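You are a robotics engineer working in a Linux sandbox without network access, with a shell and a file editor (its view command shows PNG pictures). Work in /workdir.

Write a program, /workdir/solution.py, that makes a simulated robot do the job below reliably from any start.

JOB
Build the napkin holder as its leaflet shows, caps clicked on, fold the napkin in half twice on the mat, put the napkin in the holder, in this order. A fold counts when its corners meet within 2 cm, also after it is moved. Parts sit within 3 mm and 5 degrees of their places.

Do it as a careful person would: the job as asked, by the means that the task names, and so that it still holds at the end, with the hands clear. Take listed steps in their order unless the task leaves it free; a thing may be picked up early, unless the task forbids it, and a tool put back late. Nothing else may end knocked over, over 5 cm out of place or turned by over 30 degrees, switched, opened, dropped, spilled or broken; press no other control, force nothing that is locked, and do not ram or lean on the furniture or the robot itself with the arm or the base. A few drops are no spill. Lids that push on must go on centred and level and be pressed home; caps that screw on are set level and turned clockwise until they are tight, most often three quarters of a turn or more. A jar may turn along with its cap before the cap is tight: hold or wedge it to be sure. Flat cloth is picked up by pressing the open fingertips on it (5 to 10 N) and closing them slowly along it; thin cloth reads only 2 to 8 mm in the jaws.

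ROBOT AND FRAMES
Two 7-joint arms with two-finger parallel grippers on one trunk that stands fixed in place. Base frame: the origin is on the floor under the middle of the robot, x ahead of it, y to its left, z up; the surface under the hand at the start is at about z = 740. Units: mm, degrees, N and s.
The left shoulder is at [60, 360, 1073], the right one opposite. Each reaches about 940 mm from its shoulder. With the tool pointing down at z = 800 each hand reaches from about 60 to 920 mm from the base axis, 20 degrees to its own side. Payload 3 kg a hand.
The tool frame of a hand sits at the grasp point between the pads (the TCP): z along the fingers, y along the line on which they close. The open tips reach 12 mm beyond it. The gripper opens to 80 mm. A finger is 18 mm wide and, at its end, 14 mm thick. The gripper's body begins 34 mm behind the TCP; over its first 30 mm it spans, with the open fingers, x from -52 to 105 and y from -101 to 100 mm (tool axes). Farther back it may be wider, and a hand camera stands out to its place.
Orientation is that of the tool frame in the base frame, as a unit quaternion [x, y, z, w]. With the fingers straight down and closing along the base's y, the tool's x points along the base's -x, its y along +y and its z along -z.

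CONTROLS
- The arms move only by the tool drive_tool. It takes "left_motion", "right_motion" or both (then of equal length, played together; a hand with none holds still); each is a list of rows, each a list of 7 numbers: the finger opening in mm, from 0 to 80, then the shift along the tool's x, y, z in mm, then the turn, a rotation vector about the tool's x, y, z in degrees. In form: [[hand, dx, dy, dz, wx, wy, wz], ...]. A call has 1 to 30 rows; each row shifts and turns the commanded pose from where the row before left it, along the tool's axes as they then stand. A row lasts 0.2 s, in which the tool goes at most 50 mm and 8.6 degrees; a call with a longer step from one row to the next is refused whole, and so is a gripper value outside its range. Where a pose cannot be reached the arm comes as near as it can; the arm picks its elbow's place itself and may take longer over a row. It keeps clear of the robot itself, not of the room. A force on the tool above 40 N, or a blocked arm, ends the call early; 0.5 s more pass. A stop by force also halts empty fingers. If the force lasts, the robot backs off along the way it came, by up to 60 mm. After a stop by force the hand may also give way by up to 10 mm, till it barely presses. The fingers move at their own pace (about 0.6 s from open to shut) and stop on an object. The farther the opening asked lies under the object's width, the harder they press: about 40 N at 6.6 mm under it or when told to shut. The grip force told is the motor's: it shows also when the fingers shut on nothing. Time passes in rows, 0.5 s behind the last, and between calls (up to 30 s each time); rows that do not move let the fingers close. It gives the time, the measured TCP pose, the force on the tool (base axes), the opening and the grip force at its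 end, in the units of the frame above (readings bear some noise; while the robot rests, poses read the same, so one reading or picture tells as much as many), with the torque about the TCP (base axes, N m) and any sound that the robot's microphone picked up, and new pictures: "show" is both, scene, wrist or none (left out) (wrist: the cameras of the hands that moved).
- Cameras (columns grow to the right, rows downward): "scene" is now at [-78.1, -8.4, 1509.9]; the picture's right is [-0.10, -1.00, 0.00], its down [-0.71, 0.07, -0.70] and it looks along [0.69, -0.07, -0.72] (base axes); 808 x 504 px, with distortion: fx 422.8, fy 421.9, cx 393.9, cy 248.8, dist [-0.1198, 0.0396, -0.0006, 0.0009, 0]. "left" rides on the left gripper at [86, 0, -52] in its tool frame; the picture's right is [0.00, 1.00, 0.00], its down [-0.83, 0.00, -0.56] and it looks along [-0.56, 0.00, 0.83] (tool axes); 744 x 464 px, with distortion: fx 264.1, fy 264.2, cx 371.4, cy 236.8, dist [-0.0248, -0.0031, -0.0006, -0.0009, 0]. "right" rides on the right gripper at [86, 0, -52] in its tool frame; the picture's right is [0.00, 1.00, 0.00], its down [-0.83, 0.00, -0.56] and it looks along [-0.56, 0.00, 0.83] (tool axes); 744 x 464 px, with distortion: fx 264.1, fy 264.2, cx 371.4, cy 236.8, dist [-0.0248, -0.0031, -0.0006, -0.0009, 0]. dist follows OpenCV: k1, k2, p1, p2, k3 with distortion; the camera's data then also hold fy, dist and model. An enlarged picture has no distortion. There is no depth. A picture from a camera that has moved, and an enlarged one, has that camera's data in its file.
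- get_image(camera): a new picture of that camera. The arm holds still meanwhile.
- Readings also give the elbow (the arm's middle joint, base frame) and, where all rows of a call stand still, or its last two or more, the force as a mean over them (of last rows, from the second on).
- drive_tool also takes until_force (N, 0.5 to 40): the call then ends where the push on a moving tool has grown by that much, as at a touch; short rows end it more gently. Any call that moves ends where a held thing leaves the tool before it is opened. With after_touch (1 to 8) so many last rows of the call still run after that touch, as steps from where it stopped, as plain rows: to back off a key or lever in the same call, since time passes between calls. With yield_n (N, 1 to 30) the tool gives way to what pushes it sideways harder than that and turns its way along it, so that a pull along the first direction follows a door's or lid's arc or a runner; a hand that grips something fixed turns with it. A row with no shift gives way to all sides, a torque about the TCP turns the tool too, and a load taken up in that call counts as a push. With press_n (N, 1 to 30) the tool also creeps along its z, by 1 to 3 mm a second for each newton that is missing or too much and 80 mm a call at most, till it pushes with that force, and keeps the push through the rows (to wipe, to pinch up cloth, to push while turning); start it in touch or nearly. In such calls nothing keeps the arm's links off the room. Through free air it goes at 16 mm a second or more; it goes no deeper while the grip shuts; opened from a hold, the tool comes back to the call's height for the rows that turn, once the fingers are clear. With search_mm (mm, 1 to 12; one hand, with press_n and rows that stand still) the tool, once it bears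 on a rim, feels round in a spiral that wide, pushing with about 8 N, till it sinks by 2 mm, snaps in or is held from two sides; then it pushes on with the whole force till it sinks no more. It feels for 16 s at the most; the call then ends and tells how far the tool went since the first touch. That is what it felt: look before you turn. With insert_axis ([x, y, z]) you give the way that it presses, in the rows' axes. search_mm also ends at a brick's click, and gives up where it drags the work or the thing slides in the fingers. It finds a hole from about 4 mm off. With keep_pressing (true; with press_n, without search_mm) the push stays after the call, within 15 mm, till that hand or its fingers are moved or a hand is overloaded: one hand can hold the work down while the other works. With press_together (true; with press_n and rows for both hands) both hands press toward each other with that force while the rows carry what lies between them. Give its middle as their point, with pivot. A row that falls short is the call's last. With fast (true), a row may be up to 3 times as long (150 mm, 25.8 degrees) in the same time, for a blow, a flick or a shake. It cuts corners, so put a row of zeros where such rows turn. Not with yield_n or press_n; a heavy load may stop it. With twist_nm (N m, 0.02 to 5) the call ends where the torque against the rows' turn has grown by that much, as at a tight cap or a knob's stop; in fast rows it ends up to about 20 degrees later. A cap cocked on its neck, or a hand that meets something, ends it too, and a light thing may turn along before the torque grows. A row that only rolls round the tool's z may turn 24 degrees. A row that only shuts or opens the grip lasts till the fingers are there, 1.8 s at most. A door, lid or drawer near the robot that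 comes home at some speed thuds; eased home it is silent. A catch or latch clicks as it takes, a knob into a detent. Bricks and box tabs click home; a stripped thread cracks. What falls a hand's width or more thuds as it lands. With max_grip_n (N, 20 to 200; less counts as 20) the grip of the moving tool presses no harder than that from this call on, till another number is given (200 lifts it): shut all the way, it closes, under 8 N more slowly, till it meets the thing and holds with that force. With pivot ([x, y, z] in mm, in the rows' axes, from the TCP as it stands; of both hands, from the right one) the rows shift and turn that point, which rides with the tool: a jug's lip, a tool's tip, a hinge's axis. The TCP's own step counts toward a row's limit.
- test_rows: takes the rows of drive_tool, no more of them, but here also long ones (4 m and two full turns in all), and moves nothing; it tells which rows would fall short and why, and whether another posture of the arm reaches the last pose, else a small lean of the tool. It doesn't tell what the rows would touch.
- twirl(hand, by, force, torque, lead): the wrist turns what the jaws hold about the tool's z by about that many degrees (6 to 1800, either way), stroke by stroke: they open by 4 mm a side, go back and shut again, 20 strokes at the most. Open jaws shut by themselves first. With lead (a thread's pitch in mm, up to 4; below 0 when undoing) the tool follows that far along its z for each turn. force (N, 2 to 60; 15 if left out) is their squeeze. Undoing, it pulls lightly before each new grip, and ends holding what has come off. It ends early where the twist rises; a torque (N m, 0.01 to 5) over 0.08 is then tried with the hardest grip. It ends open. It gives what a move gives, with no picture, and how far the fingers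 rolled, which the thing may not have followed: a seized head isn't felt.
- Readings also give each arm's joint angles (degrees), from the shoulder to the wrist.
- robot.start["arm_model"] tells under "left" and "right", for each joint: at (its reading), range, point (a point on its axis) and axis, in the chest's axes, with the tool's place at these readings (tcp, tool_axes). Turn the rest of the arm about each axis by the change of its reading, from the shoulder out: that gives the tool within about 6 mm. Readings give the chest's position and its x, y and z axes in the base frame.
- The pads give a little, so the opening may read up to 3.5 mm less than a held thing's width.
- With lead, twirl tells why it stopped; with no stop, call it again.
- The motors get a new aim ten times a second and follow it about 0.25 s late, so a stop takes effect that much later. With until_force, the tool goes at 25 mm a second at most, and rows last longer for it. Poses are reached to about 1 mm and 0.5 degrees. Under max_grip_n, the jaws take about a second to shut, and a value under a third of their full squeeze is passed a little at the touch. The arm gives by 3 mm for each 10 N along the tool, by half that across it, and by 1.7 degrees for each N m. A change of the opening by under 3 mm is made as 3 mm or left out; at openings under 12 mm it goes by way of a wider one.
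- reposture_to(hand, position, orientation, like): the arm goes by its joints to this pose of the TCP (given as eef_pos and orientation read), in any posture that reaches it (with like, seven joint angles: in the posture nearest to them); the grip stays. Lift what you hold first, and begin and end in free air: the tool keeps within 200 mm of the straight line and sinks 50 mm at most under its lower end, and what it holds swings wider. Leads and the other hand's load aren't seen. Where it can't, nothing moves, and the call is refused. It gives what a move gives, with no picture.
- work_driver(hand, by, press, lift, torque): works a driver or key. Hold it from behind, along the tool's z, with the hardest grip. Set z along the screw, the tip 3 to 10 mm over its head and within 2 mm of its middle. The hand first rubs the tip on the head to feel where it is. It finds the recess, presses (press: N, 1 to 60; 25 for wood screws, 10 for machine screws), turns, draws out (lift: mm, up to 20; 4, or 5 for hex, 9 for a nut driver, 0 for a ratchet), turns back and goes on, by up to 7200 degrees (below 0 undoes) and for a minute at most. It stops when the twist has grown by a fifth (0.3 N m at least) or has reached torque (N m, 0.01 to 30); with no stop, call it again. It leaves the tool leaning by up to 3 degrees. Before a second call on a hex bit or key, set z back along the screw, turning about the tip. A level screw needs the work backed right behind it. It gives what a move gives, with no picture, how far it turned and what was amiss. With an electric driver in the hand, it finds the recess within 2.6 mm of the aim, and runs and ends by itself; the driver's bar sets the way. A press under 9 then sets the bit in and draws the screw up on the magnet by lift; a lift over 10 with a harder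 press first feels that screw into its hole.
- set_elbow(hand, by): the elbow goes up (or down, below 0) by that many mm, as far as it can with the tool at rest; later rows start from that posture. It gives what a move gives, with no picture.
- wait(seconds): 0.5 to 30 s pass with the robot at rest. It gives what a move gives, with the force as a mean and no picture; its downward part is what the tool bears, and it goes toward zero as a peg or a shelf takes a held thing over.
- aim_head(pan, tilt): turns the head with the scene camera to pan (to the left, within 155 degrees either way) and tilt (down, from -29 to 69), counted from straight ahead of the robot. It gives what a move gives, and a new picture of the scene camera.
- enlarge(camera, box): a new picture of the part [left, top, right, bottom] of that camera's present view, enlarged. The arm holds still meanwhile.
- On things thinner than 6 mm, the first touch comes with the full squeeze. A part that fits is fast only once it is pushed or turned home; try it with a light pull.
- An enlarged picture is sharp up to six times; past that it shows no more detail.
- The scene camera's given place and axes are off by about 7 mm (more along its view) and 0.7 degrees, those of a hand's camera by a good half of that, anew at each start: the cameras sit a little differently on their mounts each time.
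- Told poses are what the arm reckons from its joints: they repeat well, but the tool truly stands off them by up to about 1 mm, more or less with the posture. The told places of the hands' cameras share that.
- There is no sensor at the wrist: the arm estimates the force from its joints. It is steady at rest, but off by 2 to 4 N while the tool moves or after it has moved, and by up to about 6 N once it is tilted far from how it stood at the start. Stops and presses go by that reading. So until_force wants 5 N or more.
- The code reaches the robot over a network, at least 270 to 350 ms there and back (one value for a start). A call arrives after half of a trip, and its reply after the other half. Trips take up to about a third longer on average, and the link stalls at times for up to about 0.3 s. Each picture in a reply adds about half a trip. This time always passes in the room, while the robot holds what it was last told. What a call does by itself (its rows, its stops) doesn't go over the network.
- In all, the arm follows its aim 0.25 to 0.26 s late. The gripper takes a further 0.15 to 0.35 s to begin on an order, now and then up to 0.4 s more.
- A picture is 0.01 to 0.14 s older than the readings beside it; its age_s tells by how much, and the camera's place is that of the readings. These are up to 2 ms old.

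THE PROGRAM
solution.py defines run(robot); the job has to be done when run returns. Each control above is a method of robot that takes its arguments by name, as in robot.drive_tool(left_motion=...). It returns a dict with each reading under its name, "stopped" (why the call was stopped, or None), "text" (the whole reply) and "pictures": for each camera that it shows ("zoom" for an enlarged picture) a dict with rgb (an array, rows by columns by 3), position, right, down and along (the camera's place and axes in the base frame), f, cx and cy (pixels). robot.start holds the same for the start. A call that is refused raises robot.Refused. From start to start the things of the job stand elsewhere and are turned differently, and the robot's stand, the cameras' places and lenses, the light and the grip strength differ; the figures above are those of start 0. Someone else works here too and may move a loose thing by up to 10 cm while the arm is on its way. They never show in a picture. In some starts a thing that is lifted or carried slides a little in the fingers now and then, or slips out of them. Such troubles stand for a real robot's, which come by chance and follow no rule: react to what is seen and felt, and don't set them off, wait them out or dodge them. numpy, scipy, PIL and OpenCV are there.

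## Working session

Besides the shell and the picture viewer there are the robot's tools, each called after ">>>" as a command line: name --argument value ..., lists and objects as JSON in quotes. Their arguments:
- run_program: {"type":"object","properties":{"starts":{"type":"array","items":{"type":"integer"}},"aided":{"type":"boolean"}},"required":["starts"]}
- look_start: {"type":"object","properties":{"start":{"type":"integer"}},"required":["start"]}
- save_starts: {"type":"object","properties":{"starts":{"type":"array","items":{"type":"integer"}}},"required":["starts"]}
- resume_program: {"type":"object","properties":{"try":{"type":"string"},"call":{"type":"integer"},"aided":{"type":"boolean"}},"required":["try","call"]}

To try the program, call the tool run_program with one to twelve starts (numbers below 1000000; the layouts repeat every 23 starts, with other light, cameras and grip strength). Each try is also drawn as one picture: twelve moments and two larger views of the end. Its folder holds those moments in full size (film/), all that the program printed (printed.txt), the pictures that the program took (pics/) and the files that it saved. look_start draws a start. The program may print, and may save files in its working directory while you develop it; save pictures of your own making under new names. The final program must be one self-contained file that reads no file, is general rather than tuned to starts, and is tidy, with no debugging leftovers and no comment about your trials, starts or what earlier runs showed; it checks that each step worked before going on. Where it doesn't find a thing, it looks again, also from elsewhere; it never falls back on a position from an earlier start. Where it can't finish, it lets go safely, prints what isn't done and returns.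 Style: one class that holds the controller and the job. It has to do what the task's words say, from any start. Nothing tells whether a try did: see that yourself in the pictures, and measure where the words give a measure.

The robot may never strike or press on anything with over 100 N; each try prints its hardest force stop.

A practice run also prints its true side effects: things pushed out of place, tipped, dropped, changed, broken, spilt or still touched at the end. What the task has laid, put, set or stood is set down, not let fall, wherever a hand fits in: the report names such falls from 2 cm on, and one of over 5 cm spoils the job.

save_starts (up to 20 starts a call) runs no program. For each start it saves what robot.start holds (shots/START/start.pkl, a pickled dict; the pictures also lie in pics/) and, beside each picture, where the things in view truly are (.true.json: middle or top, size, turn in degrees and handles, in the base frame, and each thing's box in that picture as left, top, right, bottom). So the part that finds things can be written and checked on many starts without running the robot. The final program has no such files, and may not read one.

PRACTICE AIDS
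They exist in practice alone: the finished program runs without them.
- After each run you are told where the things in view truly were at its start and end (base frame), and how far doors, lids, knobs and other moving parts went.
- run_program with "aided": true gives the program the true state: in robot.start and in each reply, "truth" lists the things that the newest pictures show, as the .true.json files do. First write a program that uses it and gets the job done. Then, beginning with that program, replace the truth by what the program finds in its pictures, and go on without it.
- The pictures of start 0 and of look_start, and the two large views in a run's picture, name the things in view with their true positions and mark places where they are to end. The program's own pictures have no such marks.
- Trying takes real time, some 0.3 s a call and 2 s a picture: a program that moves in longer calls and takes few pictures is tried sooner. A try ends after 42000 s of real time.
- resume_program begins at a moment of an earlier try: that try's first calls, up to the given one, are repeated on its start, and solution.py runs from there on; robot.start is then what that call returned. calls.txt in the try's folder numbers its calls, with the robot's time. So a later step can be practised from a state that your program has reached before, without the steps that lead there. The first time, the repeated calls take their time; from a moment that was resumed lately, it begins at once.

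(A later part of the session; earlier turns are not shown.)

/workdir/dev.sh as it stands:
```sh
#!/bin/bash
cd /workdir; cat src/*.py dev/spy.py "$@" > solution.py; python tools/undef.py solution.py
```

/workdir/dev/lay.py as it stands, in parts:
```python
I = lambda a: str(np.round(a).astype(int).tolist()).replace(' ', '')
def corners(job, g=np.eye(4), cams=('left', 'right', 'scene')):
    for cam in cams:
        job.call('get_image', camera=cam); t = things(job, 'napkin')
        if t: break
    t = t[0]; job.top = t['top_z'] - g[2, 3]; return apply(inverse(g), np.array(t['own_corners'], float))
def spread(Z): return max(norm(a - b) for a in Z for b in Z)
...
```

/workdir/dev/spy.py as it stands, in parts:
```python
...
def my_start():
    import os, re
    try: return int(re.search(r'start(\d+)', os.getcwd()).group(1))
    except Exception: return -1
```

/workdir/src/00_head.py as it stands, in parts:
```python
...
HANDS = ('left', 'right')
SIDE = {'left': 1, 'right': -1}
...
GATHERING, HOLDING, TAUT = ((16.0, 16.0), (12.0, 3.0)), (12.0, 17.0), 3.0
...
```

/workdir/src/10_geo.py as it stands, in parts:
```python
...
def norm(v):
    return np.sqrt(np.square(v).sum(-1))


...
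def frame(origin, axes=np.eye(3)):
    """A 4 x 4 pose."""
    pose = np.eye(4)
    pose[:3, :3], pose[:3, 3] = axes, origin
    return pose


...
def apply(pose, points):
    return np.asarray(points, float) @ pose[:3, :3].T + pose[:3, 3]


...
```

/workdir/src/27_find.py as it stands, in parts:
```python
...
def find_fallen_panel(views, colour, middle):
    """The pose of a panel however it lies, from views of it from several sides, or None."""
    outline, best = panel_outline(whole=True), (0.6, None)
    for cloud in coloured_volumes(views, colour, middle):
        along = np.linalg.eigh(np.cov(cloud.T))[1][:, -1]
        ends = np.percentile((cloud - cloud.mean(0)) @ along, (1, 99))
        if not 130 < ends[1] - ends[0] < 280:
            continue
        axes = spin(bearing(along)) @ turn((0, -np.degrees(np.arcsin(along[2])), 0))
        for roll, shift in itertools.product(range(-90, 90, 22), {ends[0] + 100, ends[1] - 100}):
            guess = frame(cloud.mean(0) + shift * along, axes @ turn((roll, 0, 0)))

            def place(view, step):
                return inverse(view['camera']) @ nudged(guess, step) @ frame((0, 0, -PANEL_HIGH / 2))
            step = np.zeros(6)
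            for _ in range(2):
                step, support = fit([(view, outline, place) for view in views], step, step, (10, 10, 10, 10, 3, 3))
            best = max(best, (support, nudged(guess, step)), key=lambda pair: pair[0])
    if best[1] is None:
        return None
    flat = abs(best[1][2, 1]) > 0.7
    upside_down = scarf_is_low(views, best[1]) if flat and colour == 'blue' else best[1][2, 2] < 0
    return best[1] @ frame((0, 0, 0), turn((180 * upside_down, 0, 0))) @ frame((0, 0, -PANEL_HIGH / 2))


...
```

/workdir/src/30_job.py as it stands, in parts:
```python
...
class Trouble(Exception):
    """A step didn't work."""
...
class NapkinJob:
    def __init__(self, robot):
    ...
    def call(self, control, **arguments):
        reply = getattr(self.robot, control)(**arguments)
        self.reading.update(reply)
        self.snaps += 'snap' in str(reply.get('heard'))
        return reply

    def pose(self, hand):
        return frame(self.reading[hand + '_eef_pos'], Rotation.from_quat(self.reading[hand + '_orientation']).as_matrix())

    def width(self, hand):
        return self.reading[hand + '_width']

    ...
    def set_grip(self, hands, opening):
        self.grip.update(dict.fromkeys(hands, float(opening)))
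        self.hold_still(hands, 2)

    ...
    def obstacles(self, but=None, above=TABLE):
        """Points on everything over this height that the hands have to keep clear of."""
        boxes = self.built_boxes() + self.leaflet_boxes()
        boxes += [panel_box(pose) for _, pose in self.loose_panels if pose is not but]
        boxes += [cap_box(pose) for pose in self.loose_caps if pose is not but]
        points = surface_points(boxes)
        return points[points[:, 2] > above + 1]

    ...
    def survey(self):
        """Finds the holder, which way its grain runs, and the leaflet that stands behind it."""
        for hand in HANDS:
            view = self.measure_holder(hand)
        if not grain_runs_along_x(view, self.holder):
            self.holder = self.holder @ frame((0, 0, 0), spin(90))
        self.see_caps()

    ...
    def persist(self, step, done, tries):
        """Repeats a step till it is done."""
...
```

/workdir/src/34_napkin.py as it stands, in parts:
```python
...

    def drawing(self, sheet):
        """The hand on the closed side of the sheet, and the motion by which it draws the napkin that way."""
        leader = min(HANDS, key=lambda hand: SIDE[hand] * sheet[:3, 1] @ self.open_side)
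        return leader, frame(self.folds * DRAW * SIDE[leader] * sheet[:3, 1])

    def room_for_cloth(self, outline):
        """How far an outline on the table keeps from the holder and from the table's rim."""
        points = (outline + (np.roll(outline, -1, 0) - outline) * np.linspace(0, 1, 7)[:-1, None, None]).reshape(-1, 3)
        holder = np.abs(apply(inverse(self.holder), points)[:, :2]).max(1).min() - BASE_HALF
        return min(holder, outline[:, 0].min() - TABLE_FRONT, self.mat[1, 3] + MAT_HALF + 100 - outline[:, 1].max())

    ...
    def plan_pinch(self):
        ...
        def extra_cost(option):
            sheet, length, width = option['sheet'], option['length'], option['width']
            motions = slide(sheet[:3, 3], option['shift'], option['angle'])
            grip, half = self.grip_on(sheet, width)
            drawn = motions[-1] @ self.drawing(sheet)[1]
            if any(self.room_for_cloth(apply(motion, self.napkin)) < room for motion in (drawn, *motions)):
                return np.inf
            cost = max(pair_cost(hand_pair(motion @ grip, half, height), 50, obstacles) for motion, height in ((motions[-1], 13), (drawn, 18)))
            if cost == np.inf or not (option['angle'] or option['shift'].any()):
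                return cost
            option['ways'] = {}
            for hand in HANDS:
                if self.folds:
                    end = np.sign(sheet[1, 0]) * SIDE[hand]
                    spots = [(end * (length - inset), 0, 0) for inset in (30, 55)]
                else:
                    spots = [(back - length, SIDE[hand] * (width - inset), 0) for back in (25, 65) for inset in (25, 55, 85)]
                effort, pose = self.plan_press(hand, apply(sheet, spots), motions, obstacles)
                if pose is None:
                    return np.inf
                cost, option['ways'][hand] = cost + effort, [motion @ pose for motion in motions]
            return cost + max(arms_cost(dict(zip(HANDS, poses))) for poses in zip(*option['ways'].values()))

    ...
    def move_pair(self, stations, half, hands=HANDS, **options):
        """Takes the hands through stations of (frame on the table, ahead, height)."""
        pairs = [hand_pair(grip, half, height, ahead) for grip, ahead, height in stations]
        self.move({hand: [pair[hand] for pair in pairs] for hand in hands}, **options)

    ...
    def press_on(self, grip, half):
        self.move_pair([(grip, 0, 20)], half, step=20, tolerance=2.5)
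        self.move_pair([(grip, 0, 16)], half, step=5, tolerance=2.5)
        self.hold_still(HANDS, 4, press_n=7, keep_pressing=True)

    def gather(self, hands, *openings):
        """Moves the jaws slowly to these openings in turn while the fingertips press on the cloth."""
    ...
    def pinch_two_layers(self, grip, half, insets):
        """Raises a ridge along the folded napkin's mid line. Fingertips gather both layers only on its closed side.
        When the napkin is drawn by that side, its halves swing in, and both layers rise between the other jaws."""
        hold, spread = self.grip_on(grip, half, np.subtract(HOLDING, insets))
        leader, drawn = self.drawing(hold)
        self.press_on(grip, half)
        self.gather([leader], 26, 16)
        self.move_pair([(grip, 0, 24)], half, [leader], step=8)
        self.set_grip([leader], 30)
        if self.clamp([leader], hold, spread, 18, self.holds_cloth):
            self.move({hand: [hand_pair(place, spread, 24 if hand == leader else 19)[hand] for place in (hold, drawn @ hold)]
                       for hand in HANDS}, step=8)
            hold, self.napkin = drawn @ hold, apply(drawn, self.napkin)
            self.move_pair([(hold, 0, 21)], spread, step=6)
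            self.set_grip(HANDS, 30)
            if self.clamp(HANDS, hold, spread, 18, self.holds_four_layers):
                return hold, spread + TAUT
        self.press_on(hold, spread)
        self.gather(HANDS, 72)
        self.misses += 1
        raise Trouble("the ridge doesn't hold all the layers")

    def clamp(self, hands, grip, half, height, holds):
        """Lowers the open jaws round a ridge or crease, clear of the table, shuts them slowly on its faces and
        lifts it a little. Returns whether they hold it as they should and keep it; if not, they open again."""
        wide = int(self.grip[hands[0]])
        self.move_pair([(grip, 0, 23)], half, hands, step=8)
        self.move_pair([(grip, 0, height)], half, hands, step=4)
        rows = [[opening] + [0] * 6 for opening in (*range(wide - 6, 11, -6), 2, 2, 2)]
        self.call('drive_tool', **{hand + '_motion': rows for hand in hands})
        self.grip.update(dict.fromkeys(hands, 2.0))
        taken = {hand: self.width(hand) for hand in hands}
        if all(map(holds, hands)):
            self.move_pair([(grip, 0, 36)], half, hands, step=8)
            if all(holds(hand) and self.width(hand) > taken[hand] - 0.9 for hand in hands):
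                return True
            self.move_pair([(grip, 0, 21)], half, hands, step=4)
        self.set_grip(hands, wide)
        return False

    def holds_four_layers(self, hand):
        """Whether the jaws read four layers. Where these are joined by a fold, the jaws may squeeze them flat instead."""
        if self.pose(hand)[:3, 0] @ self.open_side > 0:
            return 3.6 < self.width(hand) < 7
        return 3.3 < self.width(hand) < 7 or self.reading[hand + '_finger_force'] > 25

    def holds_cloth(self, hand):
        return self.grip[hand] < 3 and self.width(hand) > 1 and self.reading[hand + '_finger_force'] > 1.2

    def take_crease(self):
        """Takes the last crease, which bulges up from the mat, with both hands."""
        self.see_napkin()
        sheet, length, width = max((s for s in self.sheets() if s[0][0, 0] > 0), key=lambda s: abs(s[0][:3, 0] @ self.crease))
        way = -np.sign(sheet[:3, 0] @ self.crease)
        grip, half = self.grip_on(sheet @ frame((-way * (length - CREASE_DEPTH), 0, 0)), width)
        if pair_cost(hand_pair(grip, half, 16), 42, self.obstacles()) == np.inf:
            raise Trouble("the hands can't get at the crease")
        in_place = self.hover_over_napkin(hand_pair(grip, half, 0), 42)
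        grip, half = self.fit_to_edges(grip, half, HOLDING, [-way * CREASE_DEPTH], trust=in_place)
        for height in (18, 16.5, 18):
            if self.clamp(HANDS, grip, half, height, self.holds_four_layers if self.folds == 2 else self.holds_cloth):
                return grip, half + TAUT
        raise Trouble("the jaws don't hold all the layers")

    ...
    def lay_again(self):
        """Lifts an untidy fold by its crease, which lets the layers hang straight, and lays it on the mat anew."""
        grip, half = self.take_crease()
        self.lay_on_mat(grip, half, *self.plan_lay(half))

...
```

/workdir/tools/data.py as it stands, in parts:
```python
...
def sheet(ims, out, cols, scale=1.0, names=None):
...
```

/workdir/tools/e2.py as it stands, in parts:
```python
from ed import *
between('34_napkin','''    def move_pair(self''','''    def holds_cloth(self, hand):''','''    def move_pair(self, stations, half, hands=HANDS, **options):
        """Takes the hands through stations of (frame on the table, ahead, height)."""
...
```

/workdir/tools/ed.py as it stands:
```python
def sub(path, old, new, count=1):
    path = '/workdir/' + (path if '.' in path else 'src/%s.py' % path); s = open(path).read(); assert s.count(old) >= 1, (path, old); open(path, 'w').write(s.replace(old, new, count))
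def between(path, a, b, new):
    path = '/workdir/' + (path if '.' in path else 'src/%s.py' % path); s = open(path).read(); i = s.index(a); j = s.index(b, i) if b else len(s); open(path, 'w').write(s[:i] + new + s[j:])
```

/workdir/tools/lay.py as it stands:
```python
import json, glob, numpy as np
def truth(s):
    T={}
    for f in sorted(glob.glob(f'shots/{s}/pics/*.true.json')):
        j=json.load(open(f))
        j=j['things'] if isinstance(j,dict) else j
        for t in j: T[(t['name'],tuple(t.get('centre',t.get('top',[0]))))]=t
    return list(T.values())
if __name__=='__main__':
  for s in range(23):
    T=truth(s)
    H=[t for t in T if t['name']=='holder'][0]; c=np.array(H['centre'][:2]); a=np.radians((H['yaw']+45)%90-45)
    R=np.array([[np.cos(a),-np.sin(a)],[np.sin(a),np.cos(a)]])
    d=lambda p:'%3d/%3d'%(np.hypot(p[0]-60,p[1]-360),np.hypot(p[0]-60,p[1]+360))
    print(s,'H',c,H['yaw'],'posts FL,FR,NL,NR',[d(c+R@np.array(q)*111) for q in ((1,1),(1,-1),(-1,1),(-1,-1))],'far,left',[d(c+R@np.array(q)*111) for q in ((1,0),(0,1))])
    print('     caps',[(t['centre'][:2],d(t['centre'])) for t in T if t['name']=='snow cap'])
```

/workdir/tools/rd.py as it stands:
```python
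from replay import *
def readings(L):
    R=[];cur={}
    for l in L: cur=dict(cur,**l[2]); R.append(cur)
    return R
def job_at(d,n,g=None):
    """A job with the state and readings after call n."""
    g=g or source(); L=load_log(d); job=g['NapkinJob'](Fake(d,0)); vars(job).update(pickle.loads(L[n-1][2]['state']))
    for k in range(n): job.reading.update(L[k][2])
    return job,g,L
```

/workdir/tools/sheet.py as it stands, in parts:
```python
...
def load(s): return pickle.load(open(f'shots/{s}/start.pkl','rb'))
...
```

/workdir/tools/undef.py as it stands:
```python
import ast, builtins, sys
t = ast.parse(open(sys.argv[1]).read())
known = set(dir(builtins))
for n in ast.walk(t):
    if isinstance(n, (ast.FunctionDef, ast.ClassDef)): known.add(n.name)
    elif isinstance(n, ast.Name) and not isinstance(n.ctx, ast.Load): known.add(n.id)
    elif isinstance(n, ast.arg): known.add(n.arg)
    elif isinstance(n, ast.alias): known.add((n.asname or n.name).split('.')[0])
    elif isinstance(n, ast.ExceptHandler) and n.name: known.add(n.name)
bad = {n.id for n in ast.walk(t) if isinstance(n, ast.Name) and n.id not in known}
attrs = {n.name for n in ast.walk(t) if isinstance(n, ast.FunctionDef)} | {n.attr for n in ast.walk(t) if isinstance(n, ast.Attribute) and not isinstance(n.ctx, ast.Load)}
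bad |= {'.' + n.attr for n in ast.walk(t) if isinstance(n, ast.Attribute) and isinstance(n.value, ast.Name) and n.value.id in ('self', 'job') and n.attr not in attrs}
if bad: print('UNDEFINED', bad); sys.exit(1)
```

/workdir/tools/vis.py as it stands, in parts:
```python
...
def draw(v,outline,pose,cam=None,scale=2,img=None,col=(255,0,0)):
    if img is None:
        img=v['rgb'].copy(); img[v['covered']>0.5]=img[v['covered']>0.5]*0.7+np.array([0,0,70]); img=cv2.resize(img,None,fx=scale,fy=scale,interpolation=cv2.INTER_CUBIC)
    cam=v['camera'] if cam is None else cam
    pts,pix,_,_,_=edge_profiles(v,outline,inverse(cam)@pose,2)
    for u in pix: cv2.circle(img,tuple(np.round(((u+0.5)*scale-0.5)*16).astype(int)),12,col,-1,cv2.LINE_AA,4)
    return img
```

```bash
cd /workdir/tools; cat > e.py <<'EOF'
from rd import *
for s in (471,479,480,474,477,473):
    d='/workdir/runs/243_start%d'%s; L=pickle.load(open(d+'/log.pkl','rb'))
    n0=next(n for n,l in enumerate(L) if 'pinch_two_layers' in l[3])
    print(s,n0,[ (n+1,'>'.join(L[n][3][-2:])[:22]) for n in range(n0-5,n0-3)], len({str(truth(L[n][2],'napkin')) for n in range(n0,n0+18)}))
EOF
python e.py; grep -E "^#(2[89][0-9]|30[0-9]|31[0-2]) " ../runs/243_start471/spy.txt | grep -v track | cut -c1-175 | sed -n 9,30p
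```

```text
471 291 [(287, 'move>drive'), (288, 'fit_to_edges>look')] 11
479 788 [(784, 'move>drive'), (785, 'fit_to_edges>look')] 12
480 279 [(275, 'move>drive'), (276, 'fit_to_edges>look')] 13
474 270 [(266, 'move>drive'), (267, 'fit_to_edges>look')] 11
477 262 [(258, 'move>drive'), (259, 'fit_to_edges>look')] 14
473 263 [(259, 'move>drive'), (260, 'fit_to_edges>look')] 12
#288 fold>fit_to_edges camera=left
#289 fold>fit_to_edges camera=right
#290 press_on>move_pair  l [514.7, 291.0, 759.8] w49.8 F[-1, -2, 0] r [576.0, 152.0, 760.2] w50.4 F[0, 2, 1]
#291 press_on>move_pair  l [515.1, 290.2, 756.2] w49.8 F[-1, -1, 1] r [575.3, 153.8, 755.9] w50.4 F[1, 1, 3]
#292 pinch_two_layers>press_on press_n=7 keep_pressing=True l [515.7, 290.3, 754.0] w49.8 F[-2, -2, 5] r [576.0, 154.0, 753.8] w50.4 F[0, 1, 5]
#293 pinch_two_layers>gather press_n=7 keep_pressing=True r [575.8, 153.8, 753.7] w24.6 F[-1, 1, 7]
#294 pinch_two_layers>gather press_n=7 keep_pressing=True r [575.9, 153.9, 753.7] w14.3 F[0, 1, 6]
#295 pinch_two_layers>move_pair  r [575.7, 152.2, 761.1] w17.1 F[-1, 0, 1]
#296 pinch_two_layers>set_grip  r [575.6, 152.3, 761.2] w30.2 F[-1, 0, 1]
#297 clamp>move_pair  r [569.7, 165.8, 762.5] w30.2 F[0, 2, 2]
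#298 clamp>move_pair  r [570.5, 165.1, 758.5] w30.2 F[-2, 1, 3]
#299 pinch_two_layers>clamp  r [570.6, 165.9, 758.5] w4.5 F[-1, 1, 2]
#300 clamp>move_pair  r [569.0, 165.0, 776.1] w4.5 F[-2, 3, 2]
#301 fold>pinch_two_layers  l [526.5, 261.4, 756.1] w49.8 F[-1, 0, 0] r [583.9, 136.2, 764.4] w4.5 F[-1, 1, 2]
#302 pinch_two_layers>move_pair  l [528.3, 262.1, 761.1] w49.8 F[-1, -2, -2] r [582.1, 137.1, 760.3] w4.5 F[-3, 1, 0]
#303 pinch_two_layers>set_grip  l [528.1, 261.8, 760.9] w29.7 F[-1, -2, -2] r [582.4, 136.7, 760.3] w29.7 F[-3, 1, 0]
#304 clamp>move_pair  l [528.0, 260.8, 763.2] w29.7 F[1, 0, -1] r [583.4, 136.1, 762.9] w29.7 F[-2, 0, 1]
#305 clamp>move_pair  l [528.0, 261.7, 757.8] w29.7 F[-1, -2, 1] r [582.1, 136.6, 758.7] w29.7 F[0, 2, 1]
#306 pinch_two_layers>clamp  l [528.0, 261.6, 757.9] w1.7 F[-1, -2, 1] r [582.1, 136.7, 758.6] w4.8 F[-1, 1, 2]
#307 clamp>set_grip  l [528.0, 261.6, 757.8] w29.7 F[-1, -2, 1] r [582.0, 136.8, 758.6] w29.7 F[-1, 1, 2]
#308 press_on>move_pair  l [527.0, 261.4, 760.2] w29.7 F[0, -2, 0] r [583.3, 136.7, 759.4] w29.7 F[1, 1, 2]
#309 press_on>move_pair  l [528.0, 261.4, 755.6] w29.7 F[0, -2, 0] r [582.8, 135.6, 756.6] w29.7 F[1, 2, 2]
```

```bash
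cd /workdir/tools; cat > t27.py <<'EOF'
from rd import *
import sys
for run in sys.argv[1:]:
  for d in sorted(glob.glob('/workdir/runs/%s_*'%run)):
    L=pickle.load(open(d+'/log.pkl','rb')); c=0
    for n,(name,k,r,st) in enumerate(L):
        if name=='drive_tool' and st[-3] in ('pinch_two_layers','pinch2') and st[-2]=='move' and c<2:
            c+=1
            def cs(r):
                l,rr=np.array(r['left_eef_pos']),np.array(r['right_eef_pos']); y=l-rr; y[2]=0; y/=np.linalg.norm(y); x=np.cross(y,[0,0,1])
                Z=np.array(truth(r,'napkin')[0]['own_corners'],float); return ' '.join('%d'%a for a in (Z-l)@x)
            m=next(m for m in range(n,len(L)) if L[m][3][-1]=='clamp')
            print(d[-3:],'z%.1f/%.1f'%(r['left_eef_pos'][2]-740,r['right_eef_pos'][2]-740),'xy(%d,%d)'%tuple(r['left_eef_pos'][:2]),'|',cs(L[n-1][2]),'|',cs(r),'|',cs(L[m][2]),'=> %.1f'%L[m][2]['left_width'])
EOF
python t27.py 242 243
```

```text
325 z16.8/35.9 xy(497,328) | 165 -162 -160 160 | 155 -147 -145 151 | 152 -148 -147 147 => 4.3
327 z16.6/24.2 xy(559,245) | 164 -162 -161 160 | 154 -150 -148 150 | 152 -149 -149 148 => 4.6
334 z16.0/22.9 xy(636,102) | 166 -168 -166 160 | 159 -154 -153 154 | 151 -153 -151 147 => 5.1
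344 z17.5/36.4 xy(484,326) | 166 -167 -166 159 | 149 -142 -142 146 | 133 -133 -142 142 => 3.2
356 z16.1/35.9 xy(542,256) | 164 -169 -167 159 | 148 -149 -147 145 | 132 -147 -147 139 => 3.6
358 z15.8/24.6 xy(557,259) | 167 -166 -164 160 | 161 -154 -153 155 | 151 -152 -152 147 => 4.8
363 z16.4/24.0 xy(566,229) | 164 -162 -162 156 | 154 -150 -150 147 | 151 -151 -151 146 => 4.2
365 z16.3/36.3 xy(505,306) | 165 -163 -159 161 | 158 -150 -148 155 | 150 -151 -151 147 => 4.3
471 z16.1/24.4 xy(526,261) | 170 -163 -160 163 | 171 -159 -156 165 | 169 -163 -161 163 => 1.7
471 z16.2/24.0 xy(527,233) | 169 -164 -162 163 | 163 -156 -155 159 | 152 -151 -149 149 => 4.5
472 z14.4/24.4 xy(636,93) | 168 -165 -165 160 | 164 -159 -158 158 | 152 -150 -151 149 => 4.2
472 z19.2/23.7 xy(637,92) | 164 -159 -158 158 | 164 -159 -159 157 | 152 -150 -151 149 => 4.2
473 z16.2/24.0 xy(554,247) | 167 -167 -165 160 | 160 -152 -151 154 | 152 -152 -151 148 => 4.7
474 z17.5/24.0 xy(465,298) | 167 -165 -163 161 | 157 -152 -151 152 | 150 -151 -150 147 => 3.6
474 z16.0/24.0 xy(484,269) | 167 -163 -162 162 | 153 -150 -149 150 | 150 -151 -150 148 => 4.4
475 z16.3/24.2 xy(474,334) | 169 -165 -163 162 | 159 -155 -153 154 | 152 -152 -151 148 => 5.6
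476 z16.4/24.1 xy(533,274) | 168 -166 -163 163 | 163 -153 -152 158 | 151 -152 -151 147 => 4.6
477 z15.7/24.3 xy(576,232) | 167 -167 -164 161 | 163 -151 -150 159 | 151 -150 -149 148 => 3.5
477 z16.0/24.1 xy(596,202) | 166 -164 -163 162 | 153 -153 -151 149 | 150 -151 -151 146 => 4.1
478 z16.6/24.2 xy(562,249) | 167 -166 -165 159 | 160 -152 -151 153 | 152 -152 -152 148 => 4.4
479 z16.6/24.7 xy(562,246) | 166 -166 -166 160 | 166 -161 -160 161 | 166 -163 -162 162 => 1.9
479 z16.7/24.4 xy(568,212) | 164 -165 -164 160 | 155 -153 -152 150 | 139 -152 -153 147 => 12.2
480 z16.6/24.6 xy(503,304) | 168 -166 -164 161 | 161 -153 -152 155 | 150 -151 -151 146 => 4.0
481 z16.6/23.6 xy(507,294) | 169 -164 -162 164 | 159 -154 -152 155 | 150 -153 -150 147 => 4.5
482 z17.2/23.2 xy(485,343) | 168 -164 -162 163 | 157 -153 -152 152 | 151 -151 -151 146 => 5.3
```

```bash
cd /workdir/tools; cat > t28.py <<'EOF'
from rd import *
import sys
for a in sys.argv[1:]:
    run,s,n0,n1=a.split(','); L=pickle.load(open('/workdir/runs/%s_start%s/log.pkl'%(run,s),'rb')); print(s)
    for n in range(int(n0)-1,min(int(n1),len(L))):
        name,k,r,st=L[n]
        if name!='drive_tool' or not truth(r,'napkin'): continue
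        l,rr=np.array(r['left_eef_pos']),np.array(r['right_eef_pos']); y=l-rr; y[2]=0; D=np.linalg.norm(y); y/=D; x=np.cross(y,[0,0,1])
        t=truth(r,'napkin')[0]; Z=np.array(t['own_corners'],float)
        print(n+1,[q for q in st if q not in('drive','move','move_pair','hold_still')][-1][:8],'z%.0f/%.0f D%.0f w%.1f/%.1f t%d'%(l[2]-740,rr[2]-740,D,r['left_width'],r['right_width'],t['top_z']-740),' '.join('%d,%d,%d'%((p-l)@x,(p-l)@y,p[2]-740) for p in Z),(r['stopped'] or '')[:60])
EOF
python t28.py 243,480,293,307 243,472,311,335
```

```text
480
293 clamp z22/23 D139 w30.0/29.8 t23 160,5,2 -153,14,2 -152,12,1 155,4,1 
294 clamp z19/18 D138 w30.0/29.8 t23 161,5,2 -153,16,2 -152,14,1 155,4,1 
295 clamp z18/18 D137 w4.0/4.0 t22 150,15,2 -151,16,2 -151,14,1 146,12,1 
296 clamp z36/36 D139 w4.0/4.0 t39 145,15,2 -147,14,1 -147,12,1 142,12,1 
297 carry_cl z206/206 D143 w4.0/4.0 t209 4,8,41 -3,10,41 -2,8,37 1,8,40 
298 carry_cl z204/204 D145 w4.0/4.0 t212 10,0,40 3,2,39 5,1,35 5,-1,37 
299 lay_clot z178/177 D144 w4.0/4.0 t186 6,0,13 -1,3,13 0,2,9 2,-1,11 
300 lay_clot z178/177 D143 w4.0/4.0 t186 2,0,14 -6,3,13 -4,2,9 0,-1,12 
301 lay_clot z26/25 D144 w4.2/4.4 t28 150,7,3 136,11,1 148,6,1 149,3,2 
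302 lay_clot z20/20 D144 w4.2/4.2 t24 150,9,3 135,13,1 147,8,1 148,6,2 
303 lay_clot z17/20 D144 w4.2/4.0 t23 150,9,3 133,15,1 146,11,1 147,8,2 
304 set_grip z18/20 D142 w12.2/12.0 t22 152,11,3 133,16,1 146,12,1 147,9,2 
305 lay_clot z42/42 D149 w29.6/30.0 t19 149,7,3 131,13,1 143,9,1 144,6,2 
306 rise z130/130 D150 w29.6/30.0 t19 149,7,3 131,12,1 143,8,1 144,5,2 
307 travel z130/281 D1077 w29.6/30.0 t19 146,-29,3 130,-19,1 141,-26,1 141,-29,2 
472
313 clamp z22/23 D141 w42.2/41.8 t15 159,6,3 150,7,1 156,4,1 155,2,2 
314 clamp z19/18 D141 w42.2/41.8 t15 159,6,3 150,7,1 156,4,1 155,2,2 
315 clamp z18/18 D141 w4.2/3.2 t19 153,8,3 147,10,1 152,6,1 150,4,2 
316 set_grip z18/18 D141 w42.2/42.2 t14 154,7,3 147,10,1 152,6,1 150,4,2 
317 clamp z23/23 D141 w42.2/42.2 t14 154,7,3 147,10,1 152,6,1 150,4,2 
318 clamp z16/17 D140 w42.2/42.2 t14 152,7,3 145,10,1 151,6,1 149,4,2 
319 clamp z17/17 D140 w4.2/2.5 t19 131,29,1 144,13,1 149,9,1 146,8,2 
320 clamp z35/35 D141 w4.2/2.5 t37 126,29,1 139,12,1 145,8,1 141,8,2 
321 carry_cl z256/256 D145 w4.2/2.5 t257 2,27,114 -2,7,87 1,8,89 2,4,91 
322 carry_cl z254/255 D146 w4.0/2.5 t257 10,17,104 11,5,91 12,5,91 13,3,93 
325 lay_clot z194/194 D146 w4.0/2.5 t197 5,18,44 6,7,31 7,7,31 8,4,33 
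326 lay_clot z194/193 D146 w4.0/2.5 t196 5,18,43 6,7,31 7,7,31 8,4,33 
327 lay_clot z55/54 D146 w4.0/2.5 t56 124,19,9 122,6,9 128,5,9 128,4,10 
328 lay_clot z28/26 D146 w4.2/2.5 t30 126,27,9 144,9,9 149,7,9 147,5,10 
329 set_grip z30/27 D144 w12.0/12.5 t33 124,28,9 143,11,9 148,9,9 147,7,10 
330 lay_clot z46/50 D152 w30.0/30.5 t26 125,23,9 142,6,9 148,4,9 147,2,10 
331 lay_clot z51/51 D147 w30.0/30.5 t26 126,23,9 143,6,9 148,5,9 147,3,10 
332 rise z130/131 D146 w30.0/30.5 t26 127,23,9 144,6,9 149,4,9 148,2,10 
333 travel z278/130 D1060 w30.0/30.5 t26 145,-904,9 160,-923,9 165,-925,9 164,-927,10 
334 travel z280/130 D1059 w30.0/30.5 t26 145,-902,9 160,-921,9 165,-924,9 163,-925,10 
335 travel z280/260 D992 w30.0/30.5 t26 111,-907,9 126,-927,9 131,-929,9 129,-931,10 
```

```bash
cd /workdir/tools; cat > e.py <<'EOF'
from ed import *
between('34_napkin','        leader, drawn = self.drawing(hold)','        self.press_on(hold, spread)','''        leader, follower = sorted(HANDS, key=lambda hand: SIDE[hand] * grip[:3, 1] @ self.open_side)
        self.press_on(grip, half)
        self.gather([leader], 26, 16)
        self.move_pair([(grip, 0, 24)], half, [leader], step=8)
        self.set_grip([leader], 30)
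        if self.clamp([leader], hold, spread, self.holds_cloth):
            self.gather([follower], 42)
            self.move_pair([(hold, 0, 22)], spread, step=6)
            hold, self.napkin = self.draw(grip) @ hold, apply(self.draw(grip), self.napkin)
            self.move_pair([(hold, 0, 22)], spread, step=8)
            self.set_grip(HANDS, 30)
            if self.clamp(HANDS, hold, spread, self.holds_four_layers):
                return hold, spread + TAUT
''')
between('34_napkin','    def drawing(self','    def room_for_cloth','''    def draw(self, sheet):
        """The motion by which a folded napkin is drawn toward its closed side while it is pinched."""
        return frame(-DRAW * np.sign(sheet[:3, 1] @ self.open_side) * sheet[:3, 1])

''')
sub('34_napkin','self.drawing(sheet)[1]','self.draw(sheet)')
sub('34_napkin','def clamp(self, hands, grip, half, height, holds)','def clamp(self, hands, grip, half, holds)')
sub('34_napkin','self.move_pair([(grip, 0, height)], half, hands, step=4)','self.move_pair([(grip, 0, 18)], half, hands, step=4)')
sub('34_napkin','''        for height in (18, 16.5, 18):
            if self.clamp(HANDS, grip, half, height, ''','''        for _ in range(2):
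            if self.clamp(HANDS, grip, half, ''')
between('34_napkin','        """Whether the jaws read four layers.','    def holds_cloth','''        """Whether the jaws read four layers. On the closed side, which they may squeeze flat, none can be missing."""
        on_open_side = self.pose(hand)[:3, 0] @ self.open_side > 0
        return self.holds_cloth(hand) and 3 * on_open_side < self.width(hand) < 7

''')
EOF
python e.py; cd ..; cat > dev/s6.py <<'EOF'
def main(job):
    global DRAW
    s = my_start(); out = []; job.survey(); obstacles = job.obstacles
    SEED, DRAW = [(8, 34), (14, 28), (0, 32), (8, 28)][s % 4]; out.append('V%d,%d' % (SEED, DRAW))
    def obs(*a, **k):
        keep = job.seated, job.capped; job.seated = job.capped = {0, 1, 2, 3}
        r = obstacles(*a, **k); job.seated, job.capped = keep; return r
    job.obstacles = obs; lay = job.lay_cloth; gather = job.gather; set_grip = job.set_grip
    W = lambda hs=HANDS: '/'.join('%.1f' % job.width(h) for h in hs)
    def ti(self, *a): Exception.__init__(self, *a); out.append('!%s#%d' % (a[0][4:20], len(_LOG)))
    Trouble.__init__ = ti
    def gather2(hands, *o):
        if o == (42,):
            if SEED: gather(hands, 50 - SEED)
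        else: gather(hands, *o)
    def set_grip2(hands, o):
        if len(hands) == 2 and _sys._getframe(1).f_code.co_name == 'pinch_two_layers':
            job.call('enlarge', camera='left', box=[272, 265, 472, 415]); out.append('@%d' % len(_LOG) + I(corners(job, job.pose('left'))[:, 1]))
        set_grip(hands, o)
    job.gather = gather2; job.set_grip = set_grip2
    def lay2(half, release, way, path):
        w = W(); lay(half, release, way, path); Z = corners(job, release)
        D = sorted(norm(a - b) for a, b in itertools.combinations(Z, 2))
        out.append('(%s) e%d%st%d' % (w, spread(Z), I(Z[:, 0] * way - 150), job.top) if job.folds else 'f%d' % D[1])
    job.lay_cloth = lay2
    try:
        job.persist(job.fold, lambda: job.folds == 2, 5)
        done = []
        def again(): job.lay_again(); done.append(1)
        job.persist(again, lambda: done, 2)
    except Trouble: pass
    finally: open('summary.txt', 'w').write(' '.join(out))
EOF
./dev.sh dev/s6.py dev/lay.py
```

```text
(no output)
```

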